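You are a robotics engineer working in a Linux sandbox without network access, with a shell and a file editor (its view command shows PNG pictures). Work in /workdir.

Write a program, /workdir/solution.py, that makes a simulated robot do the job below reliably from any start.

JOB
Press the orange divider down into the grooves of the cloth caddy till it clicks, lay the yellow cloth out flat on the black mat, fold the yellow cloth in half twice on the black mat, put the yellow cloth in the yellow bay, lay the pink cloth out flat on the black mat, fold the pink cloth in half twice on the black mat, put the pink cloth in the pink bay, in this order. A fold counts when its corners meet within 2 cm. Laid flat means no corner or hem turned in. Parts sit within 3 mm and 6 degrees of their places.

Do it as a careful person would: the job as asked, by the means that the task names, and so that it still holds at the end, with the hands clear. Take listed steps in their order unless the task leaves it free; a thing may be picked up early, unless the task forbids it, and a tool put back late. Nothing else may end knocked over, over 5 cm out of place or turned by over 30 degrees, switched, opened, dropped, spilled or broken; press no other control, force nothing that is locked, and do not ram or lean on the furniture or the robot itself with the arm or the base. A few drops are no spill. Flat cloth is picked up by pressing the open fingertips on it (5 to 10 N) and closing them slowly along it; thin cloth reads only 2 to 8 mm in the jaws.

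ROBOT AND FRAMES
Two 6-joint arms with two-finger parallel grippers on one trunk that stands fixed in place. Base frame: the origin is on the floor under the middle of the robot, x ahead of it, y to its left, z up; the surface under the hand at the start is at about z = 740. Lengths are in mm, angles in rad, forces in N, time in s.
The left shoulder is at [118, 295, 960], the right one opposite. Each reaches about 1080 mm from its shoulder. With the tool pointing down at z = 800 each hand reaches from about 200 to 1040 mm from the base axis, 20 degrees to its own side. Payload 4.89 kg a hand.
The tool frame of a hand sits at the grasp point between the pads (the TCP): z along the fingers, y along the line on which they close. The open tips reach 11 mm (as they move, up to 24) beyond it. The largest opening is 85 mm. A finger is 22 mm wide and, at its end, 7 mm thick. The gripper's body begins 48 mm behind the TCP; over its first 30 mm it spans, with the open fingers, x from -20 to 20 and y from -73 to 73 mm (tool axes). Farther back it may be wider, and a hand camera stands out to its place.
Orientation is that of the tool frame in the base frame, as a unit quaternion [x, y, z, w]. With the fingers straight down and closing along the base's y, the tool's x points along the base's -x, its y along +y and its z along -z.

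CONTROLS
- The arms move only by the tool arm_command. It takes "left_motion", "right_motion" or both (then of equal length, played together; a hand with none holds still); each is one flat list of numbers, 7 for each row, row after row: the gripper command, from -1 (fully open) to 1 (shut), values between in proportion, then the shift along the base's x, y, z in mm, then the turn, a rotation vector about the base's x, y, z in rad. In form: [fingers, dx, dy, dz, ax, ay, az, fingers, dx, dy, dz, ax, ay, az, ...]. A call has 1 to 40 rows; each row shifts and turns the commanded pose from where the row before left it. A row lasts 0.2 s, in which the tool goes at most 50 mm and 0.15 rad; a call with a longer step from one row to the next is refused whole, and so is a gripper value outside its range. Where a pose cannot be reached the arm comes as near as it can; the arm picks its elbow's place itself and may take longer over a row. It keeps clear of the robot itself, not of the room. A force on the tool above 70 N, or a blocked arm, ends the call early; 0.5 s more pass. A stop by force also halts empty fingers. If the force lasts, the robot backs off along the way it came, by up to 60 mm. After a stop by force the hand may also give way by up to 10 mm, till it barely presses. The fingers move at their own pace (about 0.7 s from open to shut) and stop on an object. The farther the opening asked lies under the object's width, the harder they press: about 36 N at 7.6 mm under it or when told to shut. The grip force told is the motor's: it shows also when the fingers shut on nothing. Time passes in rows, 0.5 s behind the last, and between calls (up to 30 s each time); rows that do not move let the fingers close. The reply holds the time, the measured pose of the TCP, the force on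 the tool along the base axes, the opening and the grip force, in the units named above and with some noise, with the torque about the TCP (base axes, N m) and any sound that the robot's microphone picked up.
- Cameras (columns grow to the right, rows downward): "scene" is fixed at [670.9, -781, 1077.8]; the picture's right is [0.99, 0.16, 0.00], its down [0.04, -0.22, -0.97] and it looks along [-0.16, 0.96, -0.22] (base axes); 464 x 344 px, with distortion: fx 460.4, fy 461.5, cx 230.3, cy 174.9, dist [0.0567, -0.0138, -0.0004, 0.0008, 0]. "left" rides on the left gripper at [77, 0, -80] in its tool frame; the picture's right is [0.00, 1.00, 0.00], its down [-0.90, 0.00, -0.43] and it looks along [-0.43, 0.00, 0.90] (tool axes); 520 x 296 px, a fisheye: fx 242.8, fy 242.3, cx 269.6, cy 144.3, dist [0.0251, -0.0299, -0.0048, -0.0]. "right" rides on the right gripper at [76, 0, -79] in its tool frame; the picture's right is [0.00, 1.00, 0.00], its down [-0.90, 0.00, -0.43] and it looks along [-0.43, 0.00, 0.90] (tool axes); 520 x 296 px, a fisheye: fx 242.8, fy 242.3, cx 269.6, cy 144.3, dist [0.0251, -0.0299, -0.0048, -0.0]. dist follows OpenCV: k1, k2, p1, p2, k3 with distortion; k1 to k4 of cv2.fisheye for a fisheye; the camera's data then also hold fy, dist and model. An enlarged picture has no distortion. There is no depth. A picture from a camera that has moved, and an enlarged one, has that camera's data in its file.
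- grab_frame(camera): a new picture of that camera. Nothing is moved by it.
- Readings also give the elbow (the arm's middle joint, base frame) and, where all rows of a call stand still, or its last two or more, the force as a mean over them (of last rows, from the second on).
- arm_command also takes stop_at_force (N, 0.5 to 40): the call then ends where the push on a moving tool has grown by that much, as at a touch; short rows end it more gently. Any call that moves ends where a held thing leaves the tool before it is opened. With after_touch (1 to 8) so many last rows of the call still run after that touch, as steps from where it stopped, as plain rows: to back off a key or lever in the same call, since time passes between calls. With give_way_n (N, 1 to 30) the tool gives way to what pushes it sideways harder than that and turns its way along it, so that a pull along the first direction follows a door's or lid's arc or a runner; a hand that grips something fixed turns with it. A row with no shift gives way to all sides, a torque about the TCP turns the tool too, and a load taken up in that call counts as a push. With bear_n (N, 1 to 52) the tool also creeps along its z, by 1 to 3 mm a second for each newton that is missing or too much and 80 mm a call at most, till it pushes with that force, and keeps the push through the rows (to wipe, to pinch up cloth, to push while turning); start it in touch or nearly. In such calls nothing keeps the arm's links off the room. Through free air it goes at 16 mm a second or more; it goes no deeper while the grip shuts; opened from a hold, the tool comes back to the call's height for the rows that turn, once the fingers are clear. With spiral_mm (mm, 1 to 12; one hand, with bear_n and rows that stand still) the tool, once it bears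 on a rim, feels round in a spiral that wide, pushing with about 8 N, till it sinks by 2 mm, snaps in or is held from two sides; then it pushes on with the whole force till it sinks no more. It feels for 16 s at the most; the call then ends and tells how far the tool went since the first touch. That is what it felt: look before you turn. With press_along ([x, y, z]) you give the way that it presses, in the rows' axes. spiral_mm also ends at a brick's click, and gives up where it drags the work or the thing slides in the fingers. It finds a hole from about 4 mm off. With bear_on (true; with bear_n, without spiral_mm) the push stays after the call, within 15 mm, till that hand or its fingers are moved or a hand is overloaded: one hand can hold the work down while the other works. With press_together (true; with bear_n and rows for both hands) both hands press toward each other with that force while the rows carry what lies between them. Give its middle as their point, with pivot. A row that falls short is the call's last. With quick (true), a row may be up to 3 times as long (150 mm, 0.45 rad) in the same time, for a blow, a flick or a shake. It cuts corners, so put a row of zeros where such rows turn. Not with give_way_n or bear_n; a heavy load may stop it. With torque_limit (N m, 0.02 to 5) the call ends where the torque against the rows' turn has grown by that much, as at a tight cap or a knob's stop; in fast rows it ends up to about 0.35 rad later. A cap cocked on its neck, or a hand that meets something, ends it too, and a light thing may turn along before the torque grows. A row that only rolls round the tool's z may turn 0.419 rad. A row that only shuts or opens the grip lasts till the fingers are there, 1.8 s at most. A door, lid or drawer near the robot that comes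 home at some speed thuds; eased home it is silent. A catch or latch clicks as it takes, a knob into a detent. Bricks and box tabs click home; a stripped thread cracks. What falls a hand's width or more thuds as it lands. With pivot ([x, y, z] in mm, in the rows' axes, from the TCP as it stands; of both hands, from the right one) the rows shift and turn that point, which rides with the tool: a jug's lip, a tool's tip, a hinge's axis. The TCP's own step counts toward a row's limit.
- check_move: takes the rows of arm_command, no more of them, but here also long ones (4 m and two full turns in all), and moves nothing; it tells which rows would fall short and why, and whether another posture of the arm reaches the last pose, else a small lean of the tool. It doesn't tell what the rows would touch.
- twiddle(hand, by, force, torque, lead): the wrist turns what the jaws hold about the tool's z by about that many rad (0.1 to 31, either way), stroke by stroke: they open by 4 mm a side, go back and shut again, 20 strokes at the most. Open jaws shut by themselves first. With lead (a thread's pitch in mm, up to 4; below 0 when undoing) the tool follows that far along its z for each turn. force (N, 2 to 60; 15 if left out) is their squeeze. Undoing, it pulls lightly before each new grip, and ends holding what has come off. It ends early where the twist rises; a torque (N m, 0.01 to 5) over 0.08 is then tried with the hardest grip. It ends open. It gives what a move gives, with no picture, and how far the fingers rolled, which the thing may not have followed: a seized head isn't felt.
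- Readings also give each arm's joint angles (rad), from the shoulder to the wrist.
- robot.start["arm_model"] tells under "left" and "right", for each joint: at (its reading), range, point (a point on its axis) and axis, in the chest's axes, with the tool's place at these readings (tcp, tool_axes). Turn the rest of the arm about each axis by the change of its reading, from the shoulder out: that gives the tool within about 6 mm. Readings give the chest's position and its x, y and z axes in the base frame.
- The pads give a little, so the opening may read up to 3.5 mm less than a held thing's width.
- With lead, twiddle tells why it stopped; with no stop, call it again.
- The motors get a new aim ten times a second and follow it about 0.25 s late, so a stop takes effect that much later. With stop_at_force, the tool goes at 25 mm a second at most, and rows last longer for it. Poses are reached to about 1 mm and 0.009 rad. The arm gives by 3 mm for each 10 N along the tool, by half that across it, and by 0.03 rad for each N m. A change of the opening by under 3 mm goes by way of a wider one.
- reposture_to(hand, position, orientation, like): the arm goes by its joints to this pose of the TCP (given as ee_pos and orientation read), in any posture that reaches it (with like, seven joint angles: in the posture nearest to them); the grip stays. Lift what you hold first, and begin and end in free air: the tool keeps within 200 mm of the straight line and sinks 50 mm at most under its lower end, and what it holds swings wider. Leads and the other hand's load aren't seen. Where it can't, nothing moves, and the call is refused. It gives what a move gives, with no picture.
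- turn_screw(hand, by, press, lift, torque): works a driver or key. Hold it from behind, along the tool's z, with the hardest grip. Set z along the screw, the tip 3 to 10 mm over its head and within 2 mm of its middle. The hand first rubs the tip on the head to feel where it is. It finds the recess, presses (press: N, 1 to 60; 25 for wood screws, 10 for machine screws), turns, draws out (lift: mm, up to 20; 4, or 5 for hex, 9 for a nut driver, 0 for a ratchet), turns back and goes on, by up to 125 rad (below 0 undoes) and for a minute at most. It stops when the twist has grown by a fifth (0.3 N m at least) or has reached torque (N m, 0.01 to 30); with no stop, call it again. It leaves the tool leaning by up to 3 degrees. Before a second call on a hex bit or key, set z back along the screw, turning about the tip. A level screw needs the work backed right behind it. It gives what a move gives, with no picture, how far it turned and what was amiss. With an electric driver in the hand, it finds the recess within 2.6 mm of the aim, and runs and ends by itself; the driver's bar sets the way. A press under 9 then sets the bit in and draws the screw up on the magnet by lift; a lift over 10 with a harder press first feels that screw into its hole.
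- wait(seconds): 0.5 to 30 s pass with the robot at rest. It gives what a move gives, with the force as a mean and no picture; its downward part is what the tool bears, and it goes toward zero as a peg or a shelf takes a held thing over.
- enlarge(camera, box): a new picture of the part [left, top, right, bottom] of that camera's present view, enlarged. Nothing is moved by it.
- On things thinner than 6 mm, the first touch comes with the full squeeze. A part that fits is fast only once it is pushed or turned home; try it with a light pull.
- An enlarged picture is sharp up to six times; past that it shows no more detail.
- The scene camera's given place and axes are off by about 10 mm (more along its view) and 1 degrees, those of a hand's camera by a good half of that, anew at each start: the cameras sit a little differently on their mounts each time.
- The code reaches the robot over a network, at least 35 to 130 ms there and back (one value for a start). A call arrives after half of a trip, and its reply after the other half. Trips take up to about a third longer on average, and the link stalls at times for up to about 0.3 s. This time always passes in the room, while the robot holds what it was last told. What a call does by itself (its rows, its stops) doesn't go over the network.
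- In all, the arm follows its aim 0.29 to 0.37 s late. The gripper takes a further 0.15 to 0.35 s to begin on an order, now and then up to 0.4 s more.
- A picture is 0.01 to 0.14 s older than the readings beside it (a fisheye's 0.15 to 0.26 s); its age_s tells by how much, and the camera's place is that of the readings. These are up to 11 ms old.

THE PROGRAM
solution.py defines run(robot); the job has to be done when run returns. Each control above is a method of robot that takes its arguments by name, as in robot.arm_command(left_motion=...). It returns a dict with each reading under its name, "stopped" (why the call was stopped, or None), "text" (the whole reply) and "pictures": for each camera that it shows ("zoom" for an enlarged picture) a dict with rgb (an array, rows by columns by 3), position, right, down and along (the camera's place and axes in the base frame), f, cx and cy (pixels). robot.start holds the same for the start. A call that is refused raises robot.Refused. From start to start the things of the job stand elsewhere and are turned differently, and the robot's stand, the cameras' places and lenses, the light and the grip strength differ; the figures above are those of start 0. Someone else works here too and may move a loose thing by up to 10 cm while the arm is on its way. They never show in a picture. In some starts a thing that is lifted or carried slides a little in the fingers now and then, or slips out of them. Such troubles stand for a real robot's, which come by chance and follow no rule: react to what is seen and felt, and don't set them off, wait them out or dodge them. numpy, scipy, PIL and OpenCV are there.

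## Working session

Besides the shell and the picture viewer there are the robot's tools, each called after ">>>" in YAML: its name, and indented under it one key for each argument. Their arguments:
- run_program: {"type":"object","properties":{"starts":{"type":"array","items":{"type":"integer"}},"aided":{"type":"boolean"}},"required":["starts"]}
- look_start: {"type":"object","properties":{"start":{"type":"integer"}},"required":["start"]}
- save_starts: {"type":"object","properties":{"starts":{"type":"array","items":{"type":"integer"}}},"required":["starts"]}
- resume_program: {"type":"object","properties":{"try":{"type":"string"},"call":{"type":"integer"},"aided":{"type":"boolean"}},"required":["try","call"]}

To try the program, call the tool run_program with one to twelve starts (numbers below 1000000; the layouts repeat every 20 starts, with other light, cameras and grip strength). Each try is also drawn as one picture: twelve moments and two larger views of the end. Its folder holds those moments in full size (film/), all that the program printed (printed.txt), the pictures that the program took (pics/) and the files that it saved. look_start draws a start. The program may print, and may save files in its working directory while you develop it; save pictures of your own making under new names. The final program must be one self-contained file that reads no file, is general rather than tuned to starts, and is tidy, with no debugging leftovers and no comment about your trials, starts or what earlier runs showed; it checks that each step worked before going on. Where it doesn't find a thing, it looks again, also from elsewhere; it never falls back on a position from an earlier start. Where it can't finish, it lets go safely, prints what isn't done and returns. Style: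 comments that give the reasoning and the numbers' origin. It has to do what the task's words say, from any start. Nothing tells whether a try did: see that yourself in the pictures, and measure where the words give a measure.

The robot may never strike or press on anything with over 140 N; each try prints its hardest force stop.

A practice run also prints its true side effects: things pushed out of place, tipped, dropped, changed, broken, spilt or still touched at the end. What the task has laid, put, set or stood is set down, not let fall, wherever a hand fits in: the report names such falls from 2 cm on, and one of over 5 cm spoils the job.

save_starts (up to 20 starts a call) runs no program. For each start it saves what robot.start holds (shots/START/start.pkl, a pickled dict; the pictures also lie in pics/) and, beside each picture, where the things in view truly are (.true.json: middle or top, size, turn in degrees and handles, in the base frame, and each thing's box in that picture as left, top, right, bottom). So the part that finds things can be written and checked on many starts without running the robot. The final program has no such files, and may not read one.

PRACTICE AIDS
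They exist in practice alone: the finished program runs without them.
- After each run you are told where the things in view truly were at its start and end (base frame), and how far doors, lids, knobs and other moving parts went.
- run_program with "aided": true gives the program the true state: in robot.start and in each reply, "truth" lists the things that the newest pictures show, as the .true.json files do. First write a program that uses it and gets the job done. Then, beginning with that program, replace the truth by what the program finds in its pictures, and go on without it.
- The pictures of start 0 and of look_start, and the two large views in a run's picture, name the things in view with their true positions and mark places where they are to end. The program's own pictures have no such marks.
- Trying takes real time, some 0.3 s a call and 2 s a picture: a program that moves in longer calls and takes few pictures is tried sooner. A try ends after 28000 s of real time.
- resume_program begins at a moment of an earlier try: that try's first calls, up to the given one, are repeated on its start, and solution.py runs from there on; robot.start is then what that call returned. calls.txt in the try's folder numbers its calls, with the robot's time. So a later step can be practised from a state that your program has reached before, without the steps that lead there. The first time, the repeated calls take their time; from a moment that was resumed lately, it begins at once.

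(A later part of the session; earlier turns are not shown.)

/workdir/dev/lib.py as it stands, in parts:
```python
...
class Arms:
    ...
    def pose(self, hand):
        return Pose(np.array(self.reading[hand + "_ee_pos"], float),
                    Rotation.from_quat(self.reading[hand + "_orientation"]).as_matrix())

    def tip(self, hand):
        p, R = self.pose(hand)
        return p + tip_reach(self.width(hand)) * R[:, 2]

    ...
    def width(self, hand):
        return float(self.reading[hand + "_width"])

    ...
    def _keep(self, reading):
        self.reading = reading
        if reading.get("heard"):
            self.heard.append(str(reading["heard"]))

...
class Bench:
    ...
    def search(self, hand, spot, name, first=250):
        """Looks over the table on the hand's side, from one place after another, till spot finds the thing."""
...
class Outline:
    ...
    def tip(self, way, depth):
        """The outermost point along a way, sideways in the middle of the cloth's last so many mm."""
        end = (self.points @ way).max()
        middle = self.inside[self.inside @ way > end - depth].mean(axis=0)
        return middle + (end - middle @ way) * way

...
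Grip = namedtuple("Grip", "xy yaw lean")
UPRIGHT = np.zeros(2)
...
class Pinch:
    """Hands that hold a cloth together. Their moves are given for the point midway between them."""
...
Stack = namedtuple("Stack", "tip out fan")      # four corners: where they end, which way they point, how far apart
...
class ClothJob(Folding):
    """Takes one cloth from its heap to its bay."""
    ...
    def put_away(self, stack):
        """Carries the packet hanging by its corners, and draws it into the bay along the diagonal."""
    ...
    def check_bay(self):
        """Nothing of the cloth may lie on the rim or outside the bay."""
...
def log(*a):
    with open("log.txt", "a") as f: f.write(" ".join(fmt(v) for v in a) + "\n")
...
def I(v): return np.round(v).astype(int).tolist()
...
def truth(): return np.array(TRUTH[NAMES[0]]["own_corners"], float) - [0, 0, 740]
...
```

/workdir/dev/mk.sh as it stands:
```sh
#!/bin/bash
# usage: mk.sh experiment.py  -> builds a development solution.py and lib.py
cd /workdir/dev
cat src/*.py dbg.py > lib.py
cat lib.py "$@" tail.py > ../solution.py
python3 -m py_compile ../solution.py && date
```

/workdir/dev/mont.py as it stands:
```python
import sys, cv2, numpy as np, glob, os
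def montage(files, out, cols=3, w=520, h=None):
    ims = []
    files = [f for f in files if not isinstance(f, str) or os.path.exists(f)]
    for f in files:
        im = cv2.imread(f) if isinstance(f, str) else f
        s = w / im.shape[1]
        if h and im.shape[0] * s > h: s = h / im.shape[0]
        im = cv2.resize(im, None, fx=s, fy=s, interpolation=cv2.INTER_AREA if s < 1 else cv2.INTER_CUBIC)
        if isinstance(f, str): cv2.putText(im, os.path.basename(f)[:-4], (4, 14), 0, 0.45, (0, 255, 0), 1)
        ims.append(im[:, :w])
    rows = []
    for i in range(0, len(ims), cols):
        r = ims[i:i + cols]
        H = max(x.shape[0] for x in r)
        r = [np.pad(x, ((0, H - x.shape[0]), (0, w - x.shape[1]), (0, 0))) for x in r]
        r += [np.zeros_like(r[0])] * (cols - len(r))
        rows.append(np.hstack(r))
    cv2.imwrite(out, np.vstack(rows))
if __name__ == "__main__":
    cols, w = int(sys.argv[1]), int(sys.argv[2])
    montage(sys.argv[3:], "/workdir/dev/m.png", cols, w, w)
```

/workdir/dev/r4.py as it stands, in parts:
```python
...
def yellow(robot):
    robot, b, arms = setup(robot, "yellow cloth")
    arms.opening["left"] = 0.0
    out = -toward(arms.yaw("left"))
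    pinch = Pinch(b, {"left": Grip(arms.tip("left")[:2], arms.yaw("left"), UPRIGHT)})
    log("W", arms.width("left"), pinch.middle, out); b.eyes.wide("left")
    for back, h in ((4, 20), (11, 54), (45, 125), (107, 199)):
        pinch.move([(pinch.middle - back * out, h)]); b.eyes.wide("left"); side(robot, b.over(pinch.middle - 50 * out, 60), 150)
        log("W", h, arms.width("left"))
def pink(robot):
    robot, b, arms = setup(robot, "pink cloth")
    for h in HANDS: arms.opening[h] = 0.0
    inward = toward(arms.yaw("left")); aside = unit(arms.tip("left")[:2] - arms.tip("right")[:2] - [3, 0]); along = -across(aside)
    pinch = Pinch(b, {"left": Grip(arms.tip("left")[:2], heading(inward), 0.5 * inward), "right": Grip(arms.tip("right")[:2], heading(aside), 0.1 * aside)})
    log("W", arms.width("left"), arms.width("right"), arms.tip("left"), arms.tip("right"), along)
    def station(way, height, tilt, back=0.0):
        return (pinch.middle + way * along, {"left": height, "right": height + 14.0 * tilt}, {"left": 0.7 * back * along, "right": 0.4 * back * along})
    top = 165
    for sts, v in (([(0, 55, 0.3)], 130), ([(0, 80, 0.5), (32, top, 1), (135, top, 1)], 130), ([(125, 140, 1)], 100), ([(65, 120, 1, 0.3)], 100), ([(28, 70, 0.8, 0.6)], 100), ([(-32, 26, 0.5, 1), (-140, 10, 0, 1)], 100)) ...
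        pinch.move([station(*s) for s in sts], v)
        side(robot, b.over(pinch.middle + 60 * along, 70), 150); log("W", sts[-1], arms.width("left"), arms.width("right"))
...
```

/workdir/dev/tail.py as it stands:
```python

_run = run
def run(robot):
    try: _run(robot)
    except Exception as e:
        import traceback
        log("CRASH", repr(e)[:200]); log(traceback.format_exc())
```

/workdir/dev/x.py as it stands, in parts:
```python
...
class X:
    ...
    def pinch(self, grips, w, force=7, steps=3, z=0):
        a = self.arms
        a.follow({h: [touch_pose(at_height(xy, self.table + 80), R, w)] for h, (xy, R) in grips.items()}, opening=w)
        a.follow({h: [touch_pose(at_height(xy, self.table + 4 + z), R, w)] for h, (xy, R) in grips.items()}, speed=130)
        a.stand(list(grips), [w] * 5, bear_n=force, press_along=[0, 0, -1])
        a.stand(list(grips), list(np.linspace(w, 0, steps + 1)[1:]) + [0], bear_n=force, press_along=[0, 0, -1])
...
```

```bash
cd /workdir/dev && sed -n 1,147p src/b_camera.py
```

```text
# ----------------------------------------------------------------------------------------------
# Cameras
# ----------------------------------------------------------------------------------------------

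def told_axes(picture):
    return np.column_stack([picture[name] for name in ("right", "down", "along")])


class View:
    """A picture from a hand camera, with the geometry to go between its pixels and the base frame."""

    def __init__(self, picture, mount, tool, opening):
        self.picture, self.tool, self.opening = picture, tool, opening
        self.rgb = picture["rgb"]
        self.focal = np.array([picture["f"], picture.get("fy", picture["f"])], float)
        self.centre = np.array([picture["cx"], picture["cy"]], float)
        self.remount(mount)

    def remount(self, mount):
        """mount holds the way from the TCP to the camera (mm) and its twist (rad), in its told axes."""
        self.mount, told = mount, told_axes(self.picture)
        self.place = self.tool.p + told @ mount[:3]
        self.axes = told @ turn(mount[3:])

    def pixels(self, points):
        local = (np.asarray(points, float) - self.place) @ self.axes
        side, depth = local[..., :2], local[..., 2:]
        if self.picture.get("model") != "fisheye":
            return self.centre + self.focal * side / np.maximum(depth, 1e-3)
        radius = np.linalg.norm(side, axis=-1, keepdims=True) + 1e-9
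        angle = np.minimum(np.arctan2(radius, depth), 1.3)      # the lens law turns back beyond its rim
        law = 1 + sum(k * angle ** (2 * n + 2) for n, k in enumerate(self.picture["dist"]))
        return self.centre + self.focal * side * angle * law / radius

    def rays(self, pixels):
        """Lines of sight of an enlarged picture, which has no distortion."""
        return at_height((np.asarray(pixels, float) - self.centre) / self.focal, 1.0) @ self.axes.T

    def on_plane(self, pixels, z):
        rays = self.rays(pixels)
        return (self.place + rays * (z - self.place[2]) / rays[..., 2:])[..., :2]

    def unblocked(self):
        """The pixels that show the room rather than this hand's own gripper or the lens's rim."""
        free = np.ones(self.rgb.shape[:2], np.uint8)
        half, tip = self.opening / 2, tip_reach(self.opening)
        # Boxes in the tool frame, a few mm larger than the fingers, their links and the body.
        boxes = [((-42, 42), (-45, 45), (-75, -42))]
        for side in (-1, 1):
            boxes.append(((-16, 16), (side * (half - 5), side * (half + 20)), (-30, tip + 5)))
            boxes.append(((-25, 25), (side * (half - 15), side * 80), (-75, tip - 32)))
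        for box in boxes:
            corners = np.array(list(itertools.product(*(np.linspace(*span, 3) for span in box))))
            outline = np.clip(self.pixels(self.tool.p + corners @ self.tool.R.T), -9999, 9999)
            cv2.fillConvexPoly(free, cv2.convexHull(outline.astype(np.int32)), 0)
        if self.picture.get("model") == "fisheye":
            rows, columns = np.indices(free.shape)
            free[np.hypot(columns - self.centre[0], rows - self.centre[1]) > self.focal[0]] = 0
        return free > 0


class Plan:
    """A view redrawn as a map of a level plane: columns run along x and rows along y."""

    def __init__(self, view, z, middle, half, cell=1.0):
        self.view, self.z, self.cell = view, z, cell
        self.origin = np.asarray(middle, float)[:2] - half
        count = int(2 * half / cell) + 1
        cells = np.stack(np.meshgrid(np.arange(count), np.arange(count)), axis=-1)
        source = view.pixels(at_height(self.points(cells), z)).astype(np.float32)
        self.rgb = cv2.remap(view.rgb, source, None, cv2.INTER_LINEAR)
        self.seen = cv2.remap(view.unblocked().astype(np.uint8) * 255, source, None, cv2.INTER_LINEAR) == 255

    def points(self, cells):
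        return self.origin + self.cell * np.asarray(cells, float)

    def cells(self, points):
        return (np.asarray(points, float)[..., :2] - self.origin) / self.cell

    def sample(self, image, points):
        return sample(image, self.cells(points))


def sample(image, pixels):
    """An image's values between its pixels; zero outside it."""
    pixels = np.asarray(pixels, float)
    flat = pixels.reshape(-1, 2)
    values = ndimage.map_coordinates(np.asarray(image, np.float32), [flat[:, 1], flat[:, 0]], order=1)
    return values.reshape(pixels.shape[:-1])


class Eyes:
    """Takes pictures with the hand cameras."""

    # The open fingers hide the picture's lower part; the middle of the rest lies 13 degrees
    # from the fingers' direction, so an upright hand looks down at that slant.
    SLANT = math.radians(13)

    def __init__(self, robot, arms):
        self.robot, self.arms = robot, arms
        self.mount, self.first = {}, {}
        for hand in HANDS:
            picture = robot.grab_frame(camera=hand)["pictures"][hand]
            way = told_axes(picture).T @ (picture["position"] - arms.pose(hand).p)
            self.mount[hand] = np.concatenate([way, np.zeros(3)])
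            self.first[hand] = self._view(hand, picture)

    def _view(self, hand, picture):
        return View(picture, self.mount[hand], self.arms.pose(hand), self.arms.width(hand))

    def wide(self, hand):
        self.arms.settle()
        return self._view(hand, self.robot.grab_frame(camera=hand)["pictures"][hand])

    def expected(self, hand, tool):
        """The geometry of the whole fisheye view as it would be from a tool pose."""
        first = self.first[hand]
        swing = tool.R @ first.tool.R.T
        picture = dict(first.picture, **{name: swing @ first.picture[name] for name in ("right", "down", "along")})
        return View(picture, self.mount[hand], tool, self.arms.width(hand))

    def close_up(self, hand, points):
        """An enlarged picture that takes in the given points."""
        self.arms.settle()
        whole = self.expected(hand, self.arms.pose(hand))
        pixels = whole.pixels(points)
        size = np.array(whole.rgb.shape[1::-1])
        # The enlarged picture is square and takes its scale from the box's width.
        side = np.minimum(max(np.ptp(pixels, axis=0).max(), 80), size)
        low = np.clip((pixels.min(axis=0) + pixels.max(axis=0) - side) / 2, 0, size - side)
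        reply = self.robot.enlarge(camera=hand, box=[int(value) for value in (*low, *(low + side))])
        return self._view(hand, reply["pictures"]["zoom"])

    def pose_to_see(self, hand, point, yaw, distance, slant=SLANT):
        """The tool pose whose camera sees a point from that far, looking toward yaw and down at a slant."""
        R = tool_axes(yaw, (slant - self.SLANT) * toward(yaw))
        sight = at_height(math.sin(slant) * toward(yaw), -math.cos(slant))
        first = self.first[hand]
        return Pose(point - distance * sight - R @ first.tool.R.T @ (first.place - first.tool.p), R)


def square(middle, half, yaw=0.0):
    """The corners of a level square or rectangle, anticlockwise."""
    corners = np.array([[-1, -1], [1, -1], [1, 1], [-1, 1]]) * half
    return np.asarray(middle, float)[:2] + corners @ np.array([toward(yaw), across(toward(yaw))])
```

>>> resume_program:
  try: "056_start610"
  call: 228
  aided: true

```text
start 610: the program ran to its end; ended at 340 s after 20 calls; force stops 0; side effects: wipe yellow is still touched; picture: runs/057_start610/film.png
truly, at the start (base frame, mm): handled divider middle [707.0, -206.0, 788.0], turned -4.0 degrees; yellow cloth middle [630.0, 671.0, 755.0], its own corners [[554.0, 775.0, 747.0], [554.0, 568.0, 744.0], [705.0, 582.0, 741.0], [712.0, 776.0, 741.0]], 36% lying open; black mat top [730.0, 330.0, 740.0], turned 90.0 degrees; yellow bay top [828.0, 0.0, 744.0], turned 90.0 degrees; pink cloth middle [831.0, 671.0, 754.0], its own corners [[723.0, 769.0, 743.0], [744.0, 578.0, 741.0], [887.0, 573.0, 741.0], [900.0, 764.0, 741.0]], 37% lying open; pink bay top [632.0, 0.0, 744.0], turned 90.0 degrees; cloth caddy middle [730.0, 0.0, 760.0], turned -90.0 degrees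; divider stand middle [707.0, -206.0, 751.0], turned -4.0 degrees
truly, at the end (base frame, mm): handled divider middle [730.0, 0.0, 789.0], turned 90.0 degrees; yellow cloth middle [578.0, 205.0, 886.0], its own corners [[618.0, 239.0, 949.0], [613.0, 239.0, 943.0], [614.0, 237.0, 948.0], [618.0, 240.0, 957.0]], 13% lying open; black mat top [730.0, 330.0, 740.0], turned 90.0 degrees; yellow bay top [828.0, 0.0, 744.0], turned 90.0 degrees; pink cloth middle [831.0, 670.0, 754.0], its own corners [[723.0, 769.0, 743.0], [747.0, 572.0, 741.0], [887.0, 573.0, 741.0], [900.0, 764.0, 741.0]], 38% lying open; pink bay top [632.0, 0.0, 744.0], turned 90.0 degrees; silicone spacer middle [380.0, -305.0, 749.0], turned -90.0 degrees; silicone spacer middle [392.0, -355.0, 749.0], turned -90.0 degrees; carriage plate middle [540.0, -370.0, 762.0], turned -90.0 degrees; silicone spacer middle [380.0, -405.0, 749.0], turned -90.0 degrees; cloth caddy middle [730.0, 0.0, 760.0], turned -90.0 degrees; silicone spacer middle [392.0, -455.0, 749.0], turned -90.0 degrees; divider stand middle [707.0, -206.0, 751.0], turned -4.0 degrees; belt clamp middle [380.0, -530.0, 749.0], turned -96.0 degrees
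```

```bash
cd /workdir/dev; cut -c1-170 ../runs/057_start610/log.txt | grep -v view; V=../runs/057_start610/v; ls $V | grep png | tr '\n' ' '; python mont.py 5 320 $V/00[3-9]*.png $V/01*.png
```

```text
      TRUE yellow cloth [[693, 311, 750], [688, 311, 745], [689, 310, 749], [693, 312, 759]] top 768 open 0.23 {'centre': [626.0, 249.0, 747.0]}
      TRUE yellow cloth [[693, 311, 750], [688, 311, 745], [689, 310, 749], [693, 312, 759]] top 768 open 0.23 {'centre': [626.0, 249.0, 747.0]}
      TRUE yellow cloth [[693, 311, 750], [688, 311, 745], [689, 310, 749], [693, 312, 759]] top 768 open 0.23 {'centre': [626.0, 249.0, 747.0]}
W 4.80 [685.5, 306.5] [0.72, 0.7]
      TRUE yellow cloth [[693, 311, 750], [688, 311, 745], [689, 310, 749], [693, 312, 759]] top 768 open 0.23 {'centre': [626.0, 249.0, 747.0]}
    #4 [330s real 579] L n=1 p=[682.2, 304.1, 781.9] F=[-0.4, -0.1, -0.8] w=4.4 g=23.9  
    #5 [331s real 583]  
      TRUE yellow cloth [[689, 309, 768], [685, 309, 762], [686, 307, 767], [690, 310, 777]] top 785 open 0.23 {'centre': [624.0, 248.0, 750.0]}
      TRUE yellow cloth [[689, 309, 768], [685, 309, 762], [686, 307, 767], [690, 310, 777]] top 785 open 0.23 {'centre': [624.0, 248.0, 750.0]}
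      TRUE yellow cloth [[689, 309, 768], [685, 309, 762], [686, 307, 767], [690, 310, 777]] top 785 open 0.23 {'centre': [624.0, 248.0, 750.0]}
W 20 4.40
    #9 [333s real 590] L n=2 p=[676.8, 299.4, 818.4] F=[-0.5, 0.3, -0.8] w=4.4 g=23.7  
    #10 [334s real 593]  
      TRUE yellow cloth [[684, 305, 805], [680, 304, 799], [680, 303, 803], [684, 305, 813]] top 821 open 0.21 {'centre': [624.0, 248.0, 764.0]}
      TRUE yellow cloth [[684, 305, 805], [680, 304, 799], [680, 303, 803], [684, 305, 813]] top 821 open 0.21 {'centre': [624.0, 248.0, 764.0]}
W 54 4.40
    #13 [336s real 602] L n=4 p=[652.1, 275.7, 887.7] F=[0.5, -0.1, 0.7] w=4.4 g=23.6  
    #14 [337s real 606]  
      TRUE yellow cloth [[659, 281, 874], [655, 281, 868], [656, 280, 873], [660, 282, 883]] top 891 open 0.14 {'centre': [619.0, 245.0, 812.0]}
      TRUE yellow cloth [[659, 281, 874], [655, 281, 868], [656, 280, 873], [660, 282, 883]] top 891 open 0.14 {'centre': [619.0, 246.0, 812.0]}
W 125 4.40
    #17 [338s real 614] L n=4 p=[610.5, 234.0, 962.6] F=[0.5, -0.2, 0.1] w=4.4 g=23.5  
    #18 [339s real 618]  
      TRUE yellow cloth [[618, 239, 949], [613, 239, 943], [614, 237, 948], [618, 240, 957]] top 965 open 0.14 {'centre': [578.0, 204.0, 886.0]}
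      TRUE yellow cloth [[618, 239, 949], [613, 239, 943], [614, 237, 948], [618, 240, 957]] top 965 open 0.14 {'centre': [578.0, 204.0, 886.0]}
W 199 4.40
001_l.png 002_r.png 003_l.png 004_l.png 005_s.png 006_l.png 007_s.png 008_l.png 009_s.png 010_l.png 011_s.png 
```

View /workdir/dev/m.png

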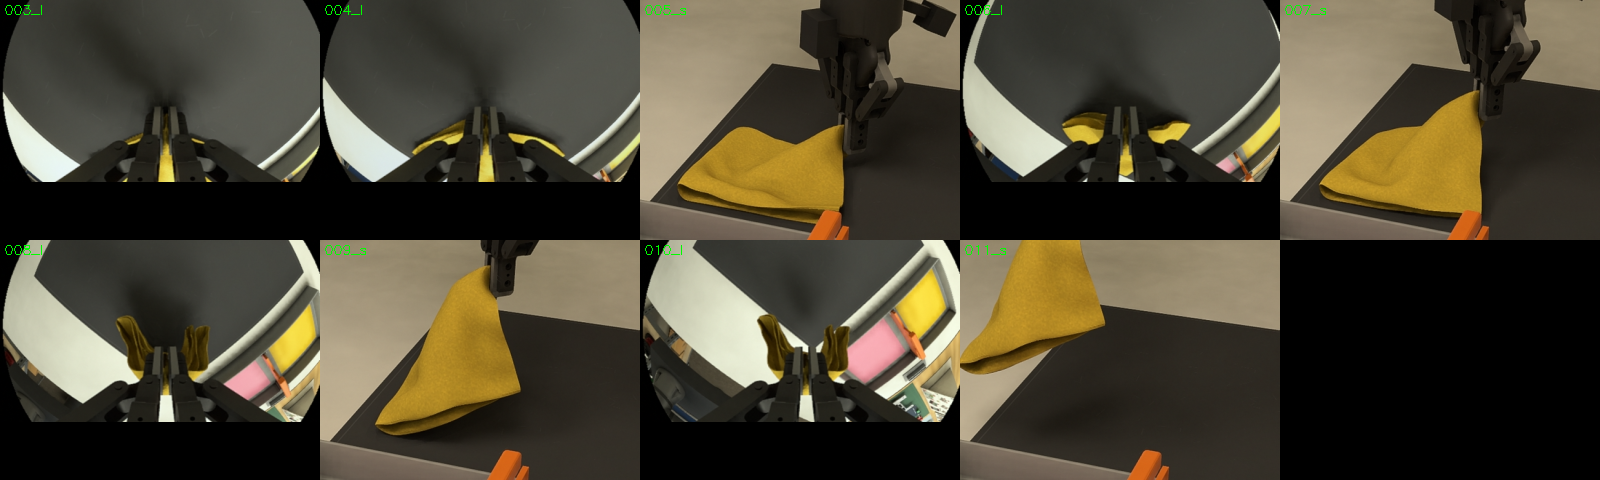

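```bash
cd /workdir/dev && python - <<'E'
s=open('r4.py').read()
a=s.index('    for back, h in ((4, 20)'); b=s.index('def pink')
s=s[:a]+'''    c = ClothJob(b, "yellow"); c.pinch_stack = lambda stack: pinch
    old = Pinch.carry
    def carry(self, *a):
        old(self, *a); robot.grab_frame(camera="left"); log("W", arms.width("left"), I((truth() + [0, 0, 740] - arms.tip("left")) @ arms.pose("left").R))
    Pinch.carry = carry
    c.put_away(Stack(pinch.middle, out, 0))
    c.check_bay()
'''+s[b:]
open('r4.py','w').write(s)
E
./mk.sh r4.py; for d in ../runs/055_*; do grep -m1 -A0 "w=[3-7]\.[0-9] g=" $d/log.txt | grep -o "g=[0-9.]*" | tr '\n' ' '; done
```

```text
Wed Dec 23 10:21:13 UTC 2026
g=14.1 g=4.9 g=7.9 g=3.7 g=4.7 g=3.5 g=5.1 g=8.5 g=38.0 g=37.8 g=5.2 g=4.0 g=9.3 g=6.5 g=3.0 g=3.4 g=10.4 g=6.8 g=2.9 g=3.0 g=30.9 g=3.1 g=12.7 g=38.9 
```

>>> resume_program:
  try: "056_start610"
  call: 228
  aided: true

```text
start 610: the program ran to its end; ended at 367 s after 28 calls; force stops 0; side effects: none; picture: runs/058_start610/film.png
truly, at the start (base frame, mm): handled divider middle [707.0, -206.0, 788.0], turned -4.0 degrees; yellow cloth middle [630.0, 671.0, 755.0], its own corners [[554.0, 775.0, 747.0], [554.0, 568.0, 744.0], [705.0, 582.0, 741.0], [712.0, 776.0, 741.0]], 36% lying open; black mat top [730.0, 330.0, 740.0], turned 90.0 degrees; yellow bay top [828.0, 0.0, 744.0], turned 90.0 degrees; pink cloth middle [831.0, 671.0, 754.0], its own corners [[723.0, 769.0, 743.0], [744.0, 578.0, 741.0], [887.0, 573.0, 741.0], [900.0, 764.0, 741.0]], 37% lying open; pink bay top [632.0, 0.0, 744.0], turned 90.0 degrees; cloth caddy middle [730.0, 0.0, 760.0], turned -90.0 degrees; divider stand middle [707.0, -206.0, 751.0], turned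 -4.0 degrees
truly, at the end (base frame, mm): handled divider middle [730.0, 0.0, 789.0], turned 90.0 degrees; yellow cloth middle [825.0, 15.0, 758.0], its own corners [[952.0, 83.0, 754.0], [745.0, -60.0, 745.0], [747.0, -70.0, 747.0], [745.0, -80.0, 746.0]], 28% lying open; black mat top [730.0, 330.0, 740.0], turned 90.0 degrees; yellow bay top [828.0, 0.0, 744.0], turned 90.0 degrees; pink cloth middle [831.0, 670.0, 754.0], its own corners [[723.0, 769.0, 743.0], [747.0, 572.0, 741.0], [887.0, 573.0, 741.0], [900.0, 764.0, 741.0]], 38% lying open; pink bay top [632.0, 0.0, 744.0], turned 90.0 degrees; cloth caddy middle [730.0, 0.0, 760.0], turned -90.0 degrees; silicone spacer middle [380.0, -305.0, 749.0], turned -90.0 degrees; silicone spacer middle [392.0, -355.0, 749.0], turned -90.0 degrees; carriage plate middle [540.0, -370.0, 762.0], turned -90.0 degrees; carriage rest middle [540.0, -370.0, 747.0], turned -90.0 degrees; silicone spacer middle [380.0, -405.0, 749.0], turned -90.0 degrees; silicone spacer middle [392.0, -455.0, 749.0], turned -90.0 degrees; divider stand middle [707.0, -206.0, 751.0], turned -4.0 degrees; belt clamp middle [380.0, -530.0, 749.0], turned -96.0 degrees
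```

```bash
cd /workdir/dev; cut -c1-170 ../runs/058_start610/log.txt | grep -v "view\|TRUE"
```

```text
W 4.80 [685.5, 306.5] [0.72, 0.7]
    #4 [333s real 20] L n=13 p=[595.7, 218.2, 979.5] F=[-0.1, 0.4, -0.5] w=4.4 g=24.3  
    #5 [334s real 23]  
W 4.40 [[9, 2, -11], [6, -1, -5], [4, 0, -10], [9, 1, -19]]
    #7 [337s real 37] L n=12 p=[847.7, 234.4, 986.1] F=[-0.4, 0.5, -0.4] w=3.4 g=23.6  
    #8 [338s real 40]  
W 3.40 [[9, 1, -10], [4, -1, -5], [4, 1, -11], [9, 1, -19]]
    #10 [341s real 53] L n=12 p=[954.6, 136.9, 983.9] F=[0.2, -0.3, -0.2] w=3.2 g=23.6  
    #11 [342s real 56]  
W 3.20 [[74, 24, 214], [2, -1, -3], [3, 0, -9], [9, 0, -19]]
    #13 [344s real 62] L n=3 p=[961.0, 140.4, 935.9] F=[0.2, 0.7, 0.3] w=3.2 g=23.9  
W 3.20 [[76, -6, 167], [2, -1, -3], [3, 0, -9], [9, 1, -19]]
    #15 [349s real 85] L n=23 p=[780.3, -48.3, 774.6] F=[1.0, 0.3, 0.5] w=3.2 g=23.5  
W 3.20 [[-179, -32, -107], [2, 0, -3], [2, 0, -9], [10, -1, -19]]
    #17 [351s real 93] L n=1 p=[780.3, -48.3, 774.4] F=[0.05, 0.11, 0.16] w=30.1 g=0.0  
    #18 [352s real 97] L n=3 p=[794.3, -35.2, 804.1] F=[-0.8, 0.3, 0.5] w=30.1 g=0.0  
    #19 [353s real 98] L n=2 p=[794.9, -35.4, 833.1] F=[-0.8, -0.1, -0.1] w=30.1 g=0.1  
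    #20 [355s real 100] L n=1 p=[794.8, -35.5, 833.3] F=[0.14, 0.01, -0.15] w=0.1 g=18.5  
    #21 [356s real 102] L n=4 p=[802.0, -26.8, 800.0] F=[0.5, -0.1, -0.2] w=0.1 g=18.3  
    #22 [358s real 108] L n=6 p=[773.7, -53.5, 774.4] F=[0.3, -0.6, 1.9] w=0.1 g=18.9  
    #23 [360s real 114] L n=7 p=[773.5, -53.6, 896.9] F=[-0.7, 0.8, 0.2] w=0.1 g=18.2  
    #24 [361s real 115]  
    #25 [363s real 117] L n=5 p=[828.9, -0.2, 934.1] F=[0.3, 0.1, 0.0] w=0.1 g=18.3  
    #26 [365s real 120] L n=8 p=[749.8, 42.0, 1018.7] F=[-1.0, 0.3, 0.9] w=85.2 g=0.1  
    #27 [366s real 121]  
RESULT bay [[205, 153], [-2, 10], [-2, -10]] S263 h61 a28
```

```bash
cd /workdir/runs && for r in $(ls | cut -d_ -f1 | uniq | tail -32); do d=$(ls -d ${r}_* | head -1); n=$(ls -d ${r}_* | wc -l); echo "$r n=$n $(grep -h -o 'stack.tip - [^ ]* \* stack.out, h\|tip - [^ ]* \* out, h' $d/solution.py | head -2 | tr '\n' '|') $(grep -h '^FACTORS' $d/solution.py | cut -c1-170)"; done; grep -h "L n=13 " 055_*/log.txt | grep -o "w=[2-7].* g=[0-9.]*" | tr '\n' ' '
```

```text
027 n=1  
028 n=12  
029 n=1  
030 n=1  
031 n=12  
032 n=1  
033 n=12  
034 n=12  
035 n=12  
036 n=12  
037 n=1  
038 n=12  
039 n=12  
040 n=1  
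041 n=12  
042 n=12  
043 n=12 stack.tip - 22.0 * stack.out, h| 
044 n=8 stack.tip - 22.0 * stack.out, h| 
045 n=6 stack.tip - 22.0 * stack.out, h| 
046 n=12 stack.tip - 22.0 * stack.out, h| 
047 n=12 stack.tip - 22.0 * stack.out, h| FACTORS = {'D': (2, 4), 'N': (0, 1.5), 'L': (0, 1), 'P': (0, 1)}
048 n=12 stack.tip - 22.0 * stack.out, h| FACTORS = {'E': (0, 3), 'G': (0, 1), 'L': (0, 2), 'R': (40, 64)}
049 n=12 stack.tip - V["Q"] * stack.out, h| FACTORS = {'Q': (22, 18), 'K': (0.6, 0.85), 'T': (5, 12), 'H': (-1.5, 1)}
050 n=12 stack.tip - 22.0 * stack.out, h| 
051 n=1 stack.tip - 22.0 * stack.out, h| 
052 n=1 stack.tip - 22.0 * stack.out, h| 
053 n=1 stack.tip - 22.0 * stack.out, h| 
054 n=1 stack.tip - 22.0 * stack.out, h| 
055 n=12 stack.tip - 22.0 * stack.out, h| FACTORS = {'A': (0.7, -0.6), 'B': (5, 7), 'C': (7, 9)}
056 n=12 stack.tip - 22.0 * stack.out, h| 
057 n=1 stack.tip - 22.0 * stack.out, h| 
058 n=1 stack.tip - 22.0 * stack.out, h| 
w=3.9 g=35.1 w=5.0 g=34.8 w=4.7 g=19.9 w=7.2 g=18.0 w=4.4 g=23.7 w=6.6 g=8.5 w=4.1 g=39.2 w=4.5 g=38.5 w=4.5 g=37.2 w=5.9 g=16.6 w=4.7 g=29.5 w=5.4 g=21.3 w=4.4 g=26.3 w=4.9 g=42.0 w=4.9 g=23.6 w=6.3 g=16.2 w=5.0 g=43.9 w=6.4 g=17.5 w=6.1 g=16.9 w=6.4 g=7.9 w=4.7 g=30.9 w=5.5 g=19.4 w=5.9 g=25.5 w=4.9 g=38.9 w=4.6 g=39.0 
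```

```bash
cd /workdir/runs && for s in 580 582 583 589; do echo == $s $(grep -o "w=0.[0-2] g=[0-9.]*" 055_start$s/log.txt | sed -n '3p;20p' | tr '\n' ' '); grep -B5 -A1 "^PINCH [0-9.]*$" 055_start$s/log.txt | grep -o "n=[0-9]* \|F=.*g=[0-9.]*" | tr '\n' ' '; echo; done; grep -h -n "def pinch_stack" -A12 0{38,39,41,42}_*0/solution.py | grep -i "tip\b.*out" | head
```

```text
== 580 w=0.0 g=26.8 w=0.2 g=25.8
n=6  F=[-2.26, -0.08, 11.94] w=3.9 g=34.8 n=1  F=[-1.95, 0.21, 9.39] w=3.9 g=34.8 n=13  F=[-0.5, -0.4, -0.6] w=3.9 g=35.1 n=6  F=[-1.9, 0.56, 12.83] w=5.0 g=34.5 n=1  F=[-1.78, 0.42, 9.8] w=5.0 g=34.9 n=13  F=[0.4, -0.4, -0.8] w=5.0 g=34.8 
== 582 w=0.2 g=17.6 w=0.0 g=19.4
n=6  F=[-2.0, 0.41, 10.91] w=6.6 g=7.0 n=1  F=[-1.95, 0.27, 7.56] w=6.6 g=6.7 n=13  F=[-0.3, 0.2, 0.2] w=4.4 g=23.7 n=6  F=[-0.56, 0.44, 10.91] w=7.2 g=9.3 n=1  F=[-0.29, 0.58, 10.95] w=7.2 g=8.9 n=13  F=[-0.2, 0.2, -0.6] w=6.6 g=8.5 
== 583 w=0.0 g=29.5 w=0.0 g=31.3
n=6  F=[-2.11, 0.54, 12.03] w=4.1 g=38.8 n=1  F=[-2.79, 0.58, 9.0] w=4.1 g=39.1 n=13  F=[-0.3, 0.0, -0.1] w=4.1 g=39.2 n=6  F=[-2.89, -0.55, 18.54] w=66.7 g=0.6 n=1  F=[-2.21, 1.03, 13.63] w=4.8 g=38.6 n=13  F=[-0.8, -0.8, -0.8] w=4.5 g=38.5 
== 589 w=0.0 g=17.0 w=0.1 g=16.9
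n=6  F=[-1.82, 0.36, 13.17] w=6.1 g=16.6 n=1  F=[-2.49, 0.64, 9.14] w=6.1 g=17.3 n=13  F=[-0.1, 0.4, 0.2] w=6.1 g=16.9 n=6  F=[-0.44, 0.96, 10.88] w=6.6 g=8.8 n=1  F=[-0.13, 1.18, 8.83] w=6.6 g=8.0 n=13  F=[-0.1, -0.4, -0.3] w=6.4 g=7.9 
1335-        stack = self.close_outline(packet.tip(out, 5) - 15 * out, -1.0, 200, 0.15).tip(out, 25)
```

```bash
cd /workdir/dev && cp r4.py r5.py && python - <<'E'
s=open('r5.py').read()
a=s.index('    c = ClothJob(b, "yellow")'); b=s.index('def pink')
s=s[:a]+'''    def show(tag):
        robot.grab_frame(camera="left"); T = (truth() + [0, 0, 740] - arms.tip("left")) @ arms.pose("left").R
        log("W", tag, arms.width("left"), I(T)); return np.abs(T).max() > 60
    pinch.carry([(pinch.middle - back * out, height) for back, height in ((11, 54), (45, 125), (107, 199), (125, 219))])
    show("up")
    for _ in range(3):
        arms._keep(robot.wait(seconds=4))
        if show("still"): return
    for xy, yaw in (([847, 234], -0.8), ([954, 137], 0.785)):
        Pinch(b, {"left": Grip(np.array(xy, float), yaw, UPRIGHT)}).carry([(np.array(xy, float), 220)], 60 if yaw < 0 else 30)
        if show("slow"): return
'''+s[b:]
open('r5.py','w').write(s)
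E
./mk.sh r5.py
```

```text
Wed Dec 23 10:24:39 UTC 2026
```

>>> resume_program:
  try: "056_start610"
  call: 228
  aided: true

```text
start 610: the program ran to its end; ended at 359 s after 16 calls; force stops 0; side effects: wipe yellow is still touched; picture: runs/059_start610/film.png
truly, at the start (base frame, mm): handled divider middle [707.0, -206.0, 788.0], turned -4.0 degrees; yellow cloth middle [630.0, 671.0, 755.0], its own corners [[554.0, 775.0, 747.0], [554.0, 568.0, 744.0], [705.0, 582.0, 741.0], [712.0, 776.0, 741.0]], 36% lying open; black mat top [730.0, 330.0, 740.0], turned 90.0 degrees; yellow bay top [828.0, 0.0, 744.0], turned 90.0 degrees; pink cloth middle [831.0, 671.0, 754.0], its own corners [[723.0, 769.0, 743.0], [744.0, 578.0, 741.0], [887.0, 573.0, 741.0], [900.0, 764.0, 741.0]], 37% lying open; pink bay top [632.0, 0.0, 744.0], turned 90.0 degrees; cloth caddy middle [730.0, 0.0, 760.0], turned -90.0 degrees; divider stand middle [707.0, -206.0, 751.0], turned -4.0 degrees
truly, at the end (base frame, mm): handled divider middle [730.0, 0.0, 789.0], turned 90.0 degrees; yellow cloth middle [971.0, 166.0, 884.0], its own corners [[952.0, 85.0, 741.0], [952.0, 136.0, 966.0], [950.0, 136.0, 972.0], [943.0, 132.0, 981.0]], 13% lying open; black mat top [730.0, 330.0, 740.0], turned 90.0 degrees; yellow bay top [828.0, 0.0, 744.0], turned 90.0 degrees; pink cloth middle [831.0, 670.0, 754.0], its own corners [[723.0, 769.0, 743.0], [747.0, 572.0, 741.0], [887.0, 573.0, 741.0], [900.0, 764.0, 741.0]], 38% lying open; pink bay top [632.0, 0.0, 744.0], turned 90.0 degrees; silicone spacer middle [380.0, -305.0, 749.0], turned -90.0 degrees; silicone spacer middle [392.0, -355.0, 749.0], turned -90.0 degrees; carriage plate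 middle [540.0, -370.0, 762.0], turned -90.0 degrees; silicone spacer middle [380.0, -405.0, 749.0], turned -90.0 degrees; cloth caddy middle [730.0, 0.0, 760.0], turned -90.0 degrees; silicone spacer middle [392.0, -455.0, 749.0], turned -90.0 degrees; divider stand middle [707.0, -206.0, 751.0], turned -4.0 degrees; belt clamp middle [380.0, -530.0, 749.0], turned -96.0 degrees
```

```bash
cd /workdir/dev; cut -c1-170 ../runs/059_start610/log.txt | grep -v "view\|TRUE"
```

```text
W 4.80 [685.5, 306.5] [0.72, 0.7]
    #4 [333s real 24] L n=13 p=[595.2, 218.8, 979.2] F=[0.0, 0.4, -0.5] w=4.4 g=24.3  
    #5 [334s real 28]  
W up 4.40 [[9, 2, -10], [6, -2, -5], [5, 0, -9], [9, 2, -19]]
    #7 [338s real 43]  
W still 4.40 [[9, 2, -10], [6, -2, -5], [5, 0, -9], [9, 2, -19]]
    #9 [343s real 56]  
W still 4.40 [[9, 2, -10], [6, -2, -5], [5, 0, -9], [9, 2, -19]]
    #11 [348s real 71]  
W still 4.40 [[9, 2, -10], [6, -2, -5], [5, 0, -9], [9, 2, -19]]
    #13 [353s real 99] L n=22 p=[845.9, 234.8, 984.7] F=[-0.8, -0.5, -0.6] w=3.7 g=24.0  
W slow 3.70 [[9, 1, -10], [4, -1, -5], [4, 0, -12], [9, 1, -20]]
    #15 [359s real 121] L n=24 p=[947.9, 139.2, 986.6] F=[0.3, 0.2, -1.1] w=3.1 g=23.9  
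W slow 3.10 [[69, 20, 217], [2, 0, -3], [3, 0, -9], [9, 0, -20]]
```

```bash
cd /workdir/runs && for d in 055_* 049_*; do echo -n "${d#*start}: "; python3 - $d <<'E'
import sys,re
L=open(sys.argv[1]+'/log.txt').read().split('\n')
o=[]
for i,l in enumerate(L):
    if l.startswith('VARIANT'): v=l.split()[2]
    if ' L n=13 ' in l and L[i-1].startswith('PINCH') or (' L n=13 ' in l and L[i-2].startswith('PINCH')):
        ws=[re.search(r'w=([\d.]+)',m)[1] for m in L[i:i+12] if 'w=' in m]
        ws=[w for w in ws if float(w)<10][:5]
        o.append(v+' '+' '.join(ws)+' g'+re.search(r'g=([\d.]+)',l)[1])
print(' | '.join(o))
E
done
```

```text
580: A-0.6 3.9 3.7 2.9 2.9 2.9 g35.1 | A0.7 5.0 4.3 4.3 4.0 4.0 g34.8
581: A0.7 4.7 4.4 4.4 4.4 4.0 g19.9 | A-0.6 7.2 6.2 5.2 4.7 4.7 g18.0
582: A-0.6 4.4 3.8 3.8 3.8 3.5 g23.7 | A0.7 6.6 6.3 4.4 4.4 3.8 g8.5
583: A0.7 4.1 3.6 3.1 3.1 3.1 g39.2 | A-0.6 4.5 4.5 4.2 3.7 3.7 g38.5
584: A0.7 4.5 4.0 3.7 3.7 3.7 g37.2 | A-0.6 5.9 4.9 4.4 3.9 3.9 g16.6
585: A0.7 4.7 3.7 3.7 3.7 3.7 g29.5 | A-0.6 5.4 5.3 4.6 4.5 4.5 g21.3
586: A-0.6 4.4 4.4 3.0 3.0 3.0 g26.3 | A0.7 4.9 4.6 4.6 4.0 4.0 g42.0
587: A-0.6 4.9 4.4 3.9 3.9 3.9 g23.6 | A0.7 6.3 5.8 5.6 4.8 4.8 g16.2
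588: A-0.6 5.0 4.3 3.9 3.9 4.0 g43.9 | A0.7 6.4 4.9 4.4 3.7 3.7 g17.5
589: A0.7 6.1 5.5 5.0 5.0 5.0 g16.9 | A-0.6 6.4 5.9 4.5 4.0 4.0 g7.9
590: A-0.6 4.7 4.0 3.5 3.5 3.5 g30.9 | A0.7 5.5 5.1 3.9 3.9 3.9 g19.4
591: A0.7 5.9 4.9 4.5 4.5 4.5 g25.5 | A-0.6 4.6 4.1 4.1 3.9 3.9 g39.0
503: Q22 5.2 3.7 3.7 3.7 3.7 g22.8 | Q18 4.6 3.7 3.0 3.0 3.0 g21.6
520: Q18 4.7 4.0 3.7 3.7 3.7 g6.0 | Q22 6.3 5.3 4.6 4.6 4.6 g19.4
521: 
522: Q18 3.6 2.9 2.9 2.9 2.9 g44.6 | Q22 4.7 4.4 4.2 3.6 3.6 g44.5
524: Q22 4.1 3.5 3.5 3.5 2.9 g29.9 | Q18 4.7 4.0 3.5 3.4 3.4 g29.8
525: Q22 6.3 4.0 3.8 3.8 4.4 g11.0 | Q18 4.1 3.7 2.8 2.8 2.8 g36.3
526: Q18 3.6 3.3 2.5 2.5 2.5 g43.8 | Q22 6.2 4.8 4.5 3.9 4.6 g22.6
527: Q18 3.9 3.7 3.0 3.0 3.0 g39.0 | Q18 3.7 3.0 3.0 3.0 0.1 g39.9 | Q22 5.8 5.2 4.7 4.3 4.3 g20.0
528: Q18 4.3 3.4 3.4 3.4 3.4 g33.3 | Q22 7.4 6.0 4.4 3.6 3.6 g13.6
529: Q22 5.0 4.4 4.4 4.4 4.2 g29.6 | Q18 5.5 4.4 4.3 3.4 3.4 g18.7
530: Q18 4.0 3.7 3.1 3.1 3.1 g23.6 | Q22 6.6 5.8 4.8 4.2 4.2 g13.5
531: Q22 4.3 4.0 3.5 3.5 3.5 g27.7 | Q18 4.1 3.7 3.7 3.7 3.7 g6.3
```

```bash
cd /workdir/dev && cat ../runs/056_start610/pics/285_zoom.json; echo; sed -n 1,75p src/c_survey.py; ls *.py | tr '\n' ' '
```

```text
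{"position": [698.6, 71.4, 1109.5], "right": [0.4783, 0.8782, -0.0015], "down": [0.8451, -0.4599, 0.2726], "along": [0.2387, -0.1317, -0.9621], "f": 597.1, "cx": 270.9, "cy": 222.6, "age_s": 0.218}


# ----------------------------------------------------------------------------------------------
# Colours, the mat and the caddy
# ----------------------------------------------------------------------------------------------

TABLE_GUESS = 740.0     # from the task's words; the calibration measures it
CLOTHS = ("yellow", "pink")
# Lowest and highest hue (degrees) and least saturation, once the table is made neutral grey.
# Bare wood has nearly the hue of the yellow, but a saturation of only 0.5; the orange plate
# pales to 0.4 where it is seen at a grazing angle.
COLOURS = {"yellow": (34, 58, 0.55), "pink": (-38, 2, 0.22), "orange": (13, 29, 0.35)}
# Where bright light clips the red channel, a hue drifts away from red and the colour pales.
OVEREXPOSED = {"yellow": (40, 64, 0.52), "pink": (-64, -8, 0.1), "orange": (13, 52, 0.28)}
Rectangle = namedtuple("Rectangle", "middle half yaw")


def neutral_colour(view):
    """The camera's colour cast. Most of what lies before the robot is white, grey or black."""
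    plan = Plan(view, TABLE_GUESS, view.tool.p, 350, 5)
    rgb = plan.rgb[plan.seen].astype(float)
    rgb = rgb[(rgb.max(axis=1) < 250) & (rgb.min(axis=1) > 25)]
    return np.median(rgb / rgb.mean(axis=1, keepdims=True), axis=0)


def balanced(rgb, neutral):
    """Takes out the cast. All channels are cut off at one level, so that overexposed white stays white."""
    return cv2.GaussianBlur(np.minimum(rgb / neutral, 255 / neutral.max()).astype(np.float32), (0, 0), 0.6)


def colour_mask(rgb, neutral, colour):
    def within(lowest, highest, least):
        return ((hue - lowest) % 360 < highest - lowest) & (saturation > least) & (value > 20)

    hue, saturation, value = cv2.split(cv2.cvtColor(balanced(rgb, neutral), cv2.COLOR_RGB2HSV))
    return within(*COLOURS[colour]) | within(*OVEREXPOSED[colour]) & (rgb[..., 0] > 248)


def colourfulness(rgb, neutral):
    return np.ptp(balanced(rgb, neutral), axis=2)


def blobs(mask, least):
    """The connected parts of a mask that have at least so many pixels, the largest first."""
    count, labels, stats, _ = cv2.connectedComponentsWithStats(mask.astype(np.uint8))
    sizes = stats[:, cv2.CC_STAT_AREA]
    return [labels == n for n in sorted(range(1, count), key=lambda n: -sizes[n]) if sizes[n] >= least]


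def box_round(plan, mask):
    """The smallest rectangle round a mask, and the share of it that the mask fills."""
    middle, size, degrees = cv2.minAreaRect(np.argwhere(mask)[:, ::-1].astype(np.float32))
    size = np.array(size) + 1
    return Rectangle(plan.points(middle), size * plan.cell / 2, math.radians(degrees)), mask.sum() / size.prod()


def whole_table(view, z=TABLE_GUESS):
    return Plan(view, z, view.tool.p[:2] + [150, 0], 650, 3.0)


def spot_mat(view, neutral):
    """The black mat, roughly: a dark grey rectangle with room for a spread cloth."""
    plan = whole_table(view)
    _, saturation, value = cv2.split(cv2.cvtColor(balanced(plan.rgb, neutral), cv2.COLOR_RGB2HSV))
    dark = plan.seen & (saturation < 0.2) & (value < 0.5 * np.percentile(value[plan.seen], 75))
    # Opening cuts off the narrow shadows that may join it.
    for blob in blobs(cv2.morphologyEx(dark.astype(np.uint8), cv2.MORPH_OPEN, np.ones((15, 15))), 9000):
        box, fill = box_round(plan, blob)
        if fill > 0.85 and 160 < box.half.min() and box.half.max() < 260:
            return box
    return None


def spot_floors(view, neutral, colour):
    """What may be a bay's floor: an evenly coloured square, unlike a wrinkled cloth."""
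ana.py base.py dbg.py e1.py e10.py e11.py e12.py e13.py e14.py e15.py e16.py e17.py e18.py e19.py e2.py e20.py e21.py e22.py e23.py e24.py e25.py e26.py e27.py e28.py e29.py e3.py e30.py e31.py e32.py e33.py e34.py e35.py e4.py e5.py e6.py e7.py e8.py e9.py ed.py edit1.py edit2.py edit3.py edit4.py edit5.py f.py fin.py full.py g.py good_046.py good_050.py h.py hang.py hdr.py i.py j.py k.py l.py lib.py m2.py mkx.py mont.py n.py pick.py r1.py r2.py r3.py r4.py r5.py rs.py sub.py t1.py t10.py t11.py t12.py t13.py t14.py t15.py t16.py t17.py t18.py t2.py t20.py t21.py t22.py t3.py t30.py t31.py t4.py t40.py t41.py t42.py t43.py t44.py t45.py t46.py t47.py t5.py t50.py t51.py t52.py t53.py t54.py t55.py t56.py t6.py t7.py t8.py t9.py tail.py upick.py x.py x1.py x2.py x3.py x4.py y.py z.py 
```

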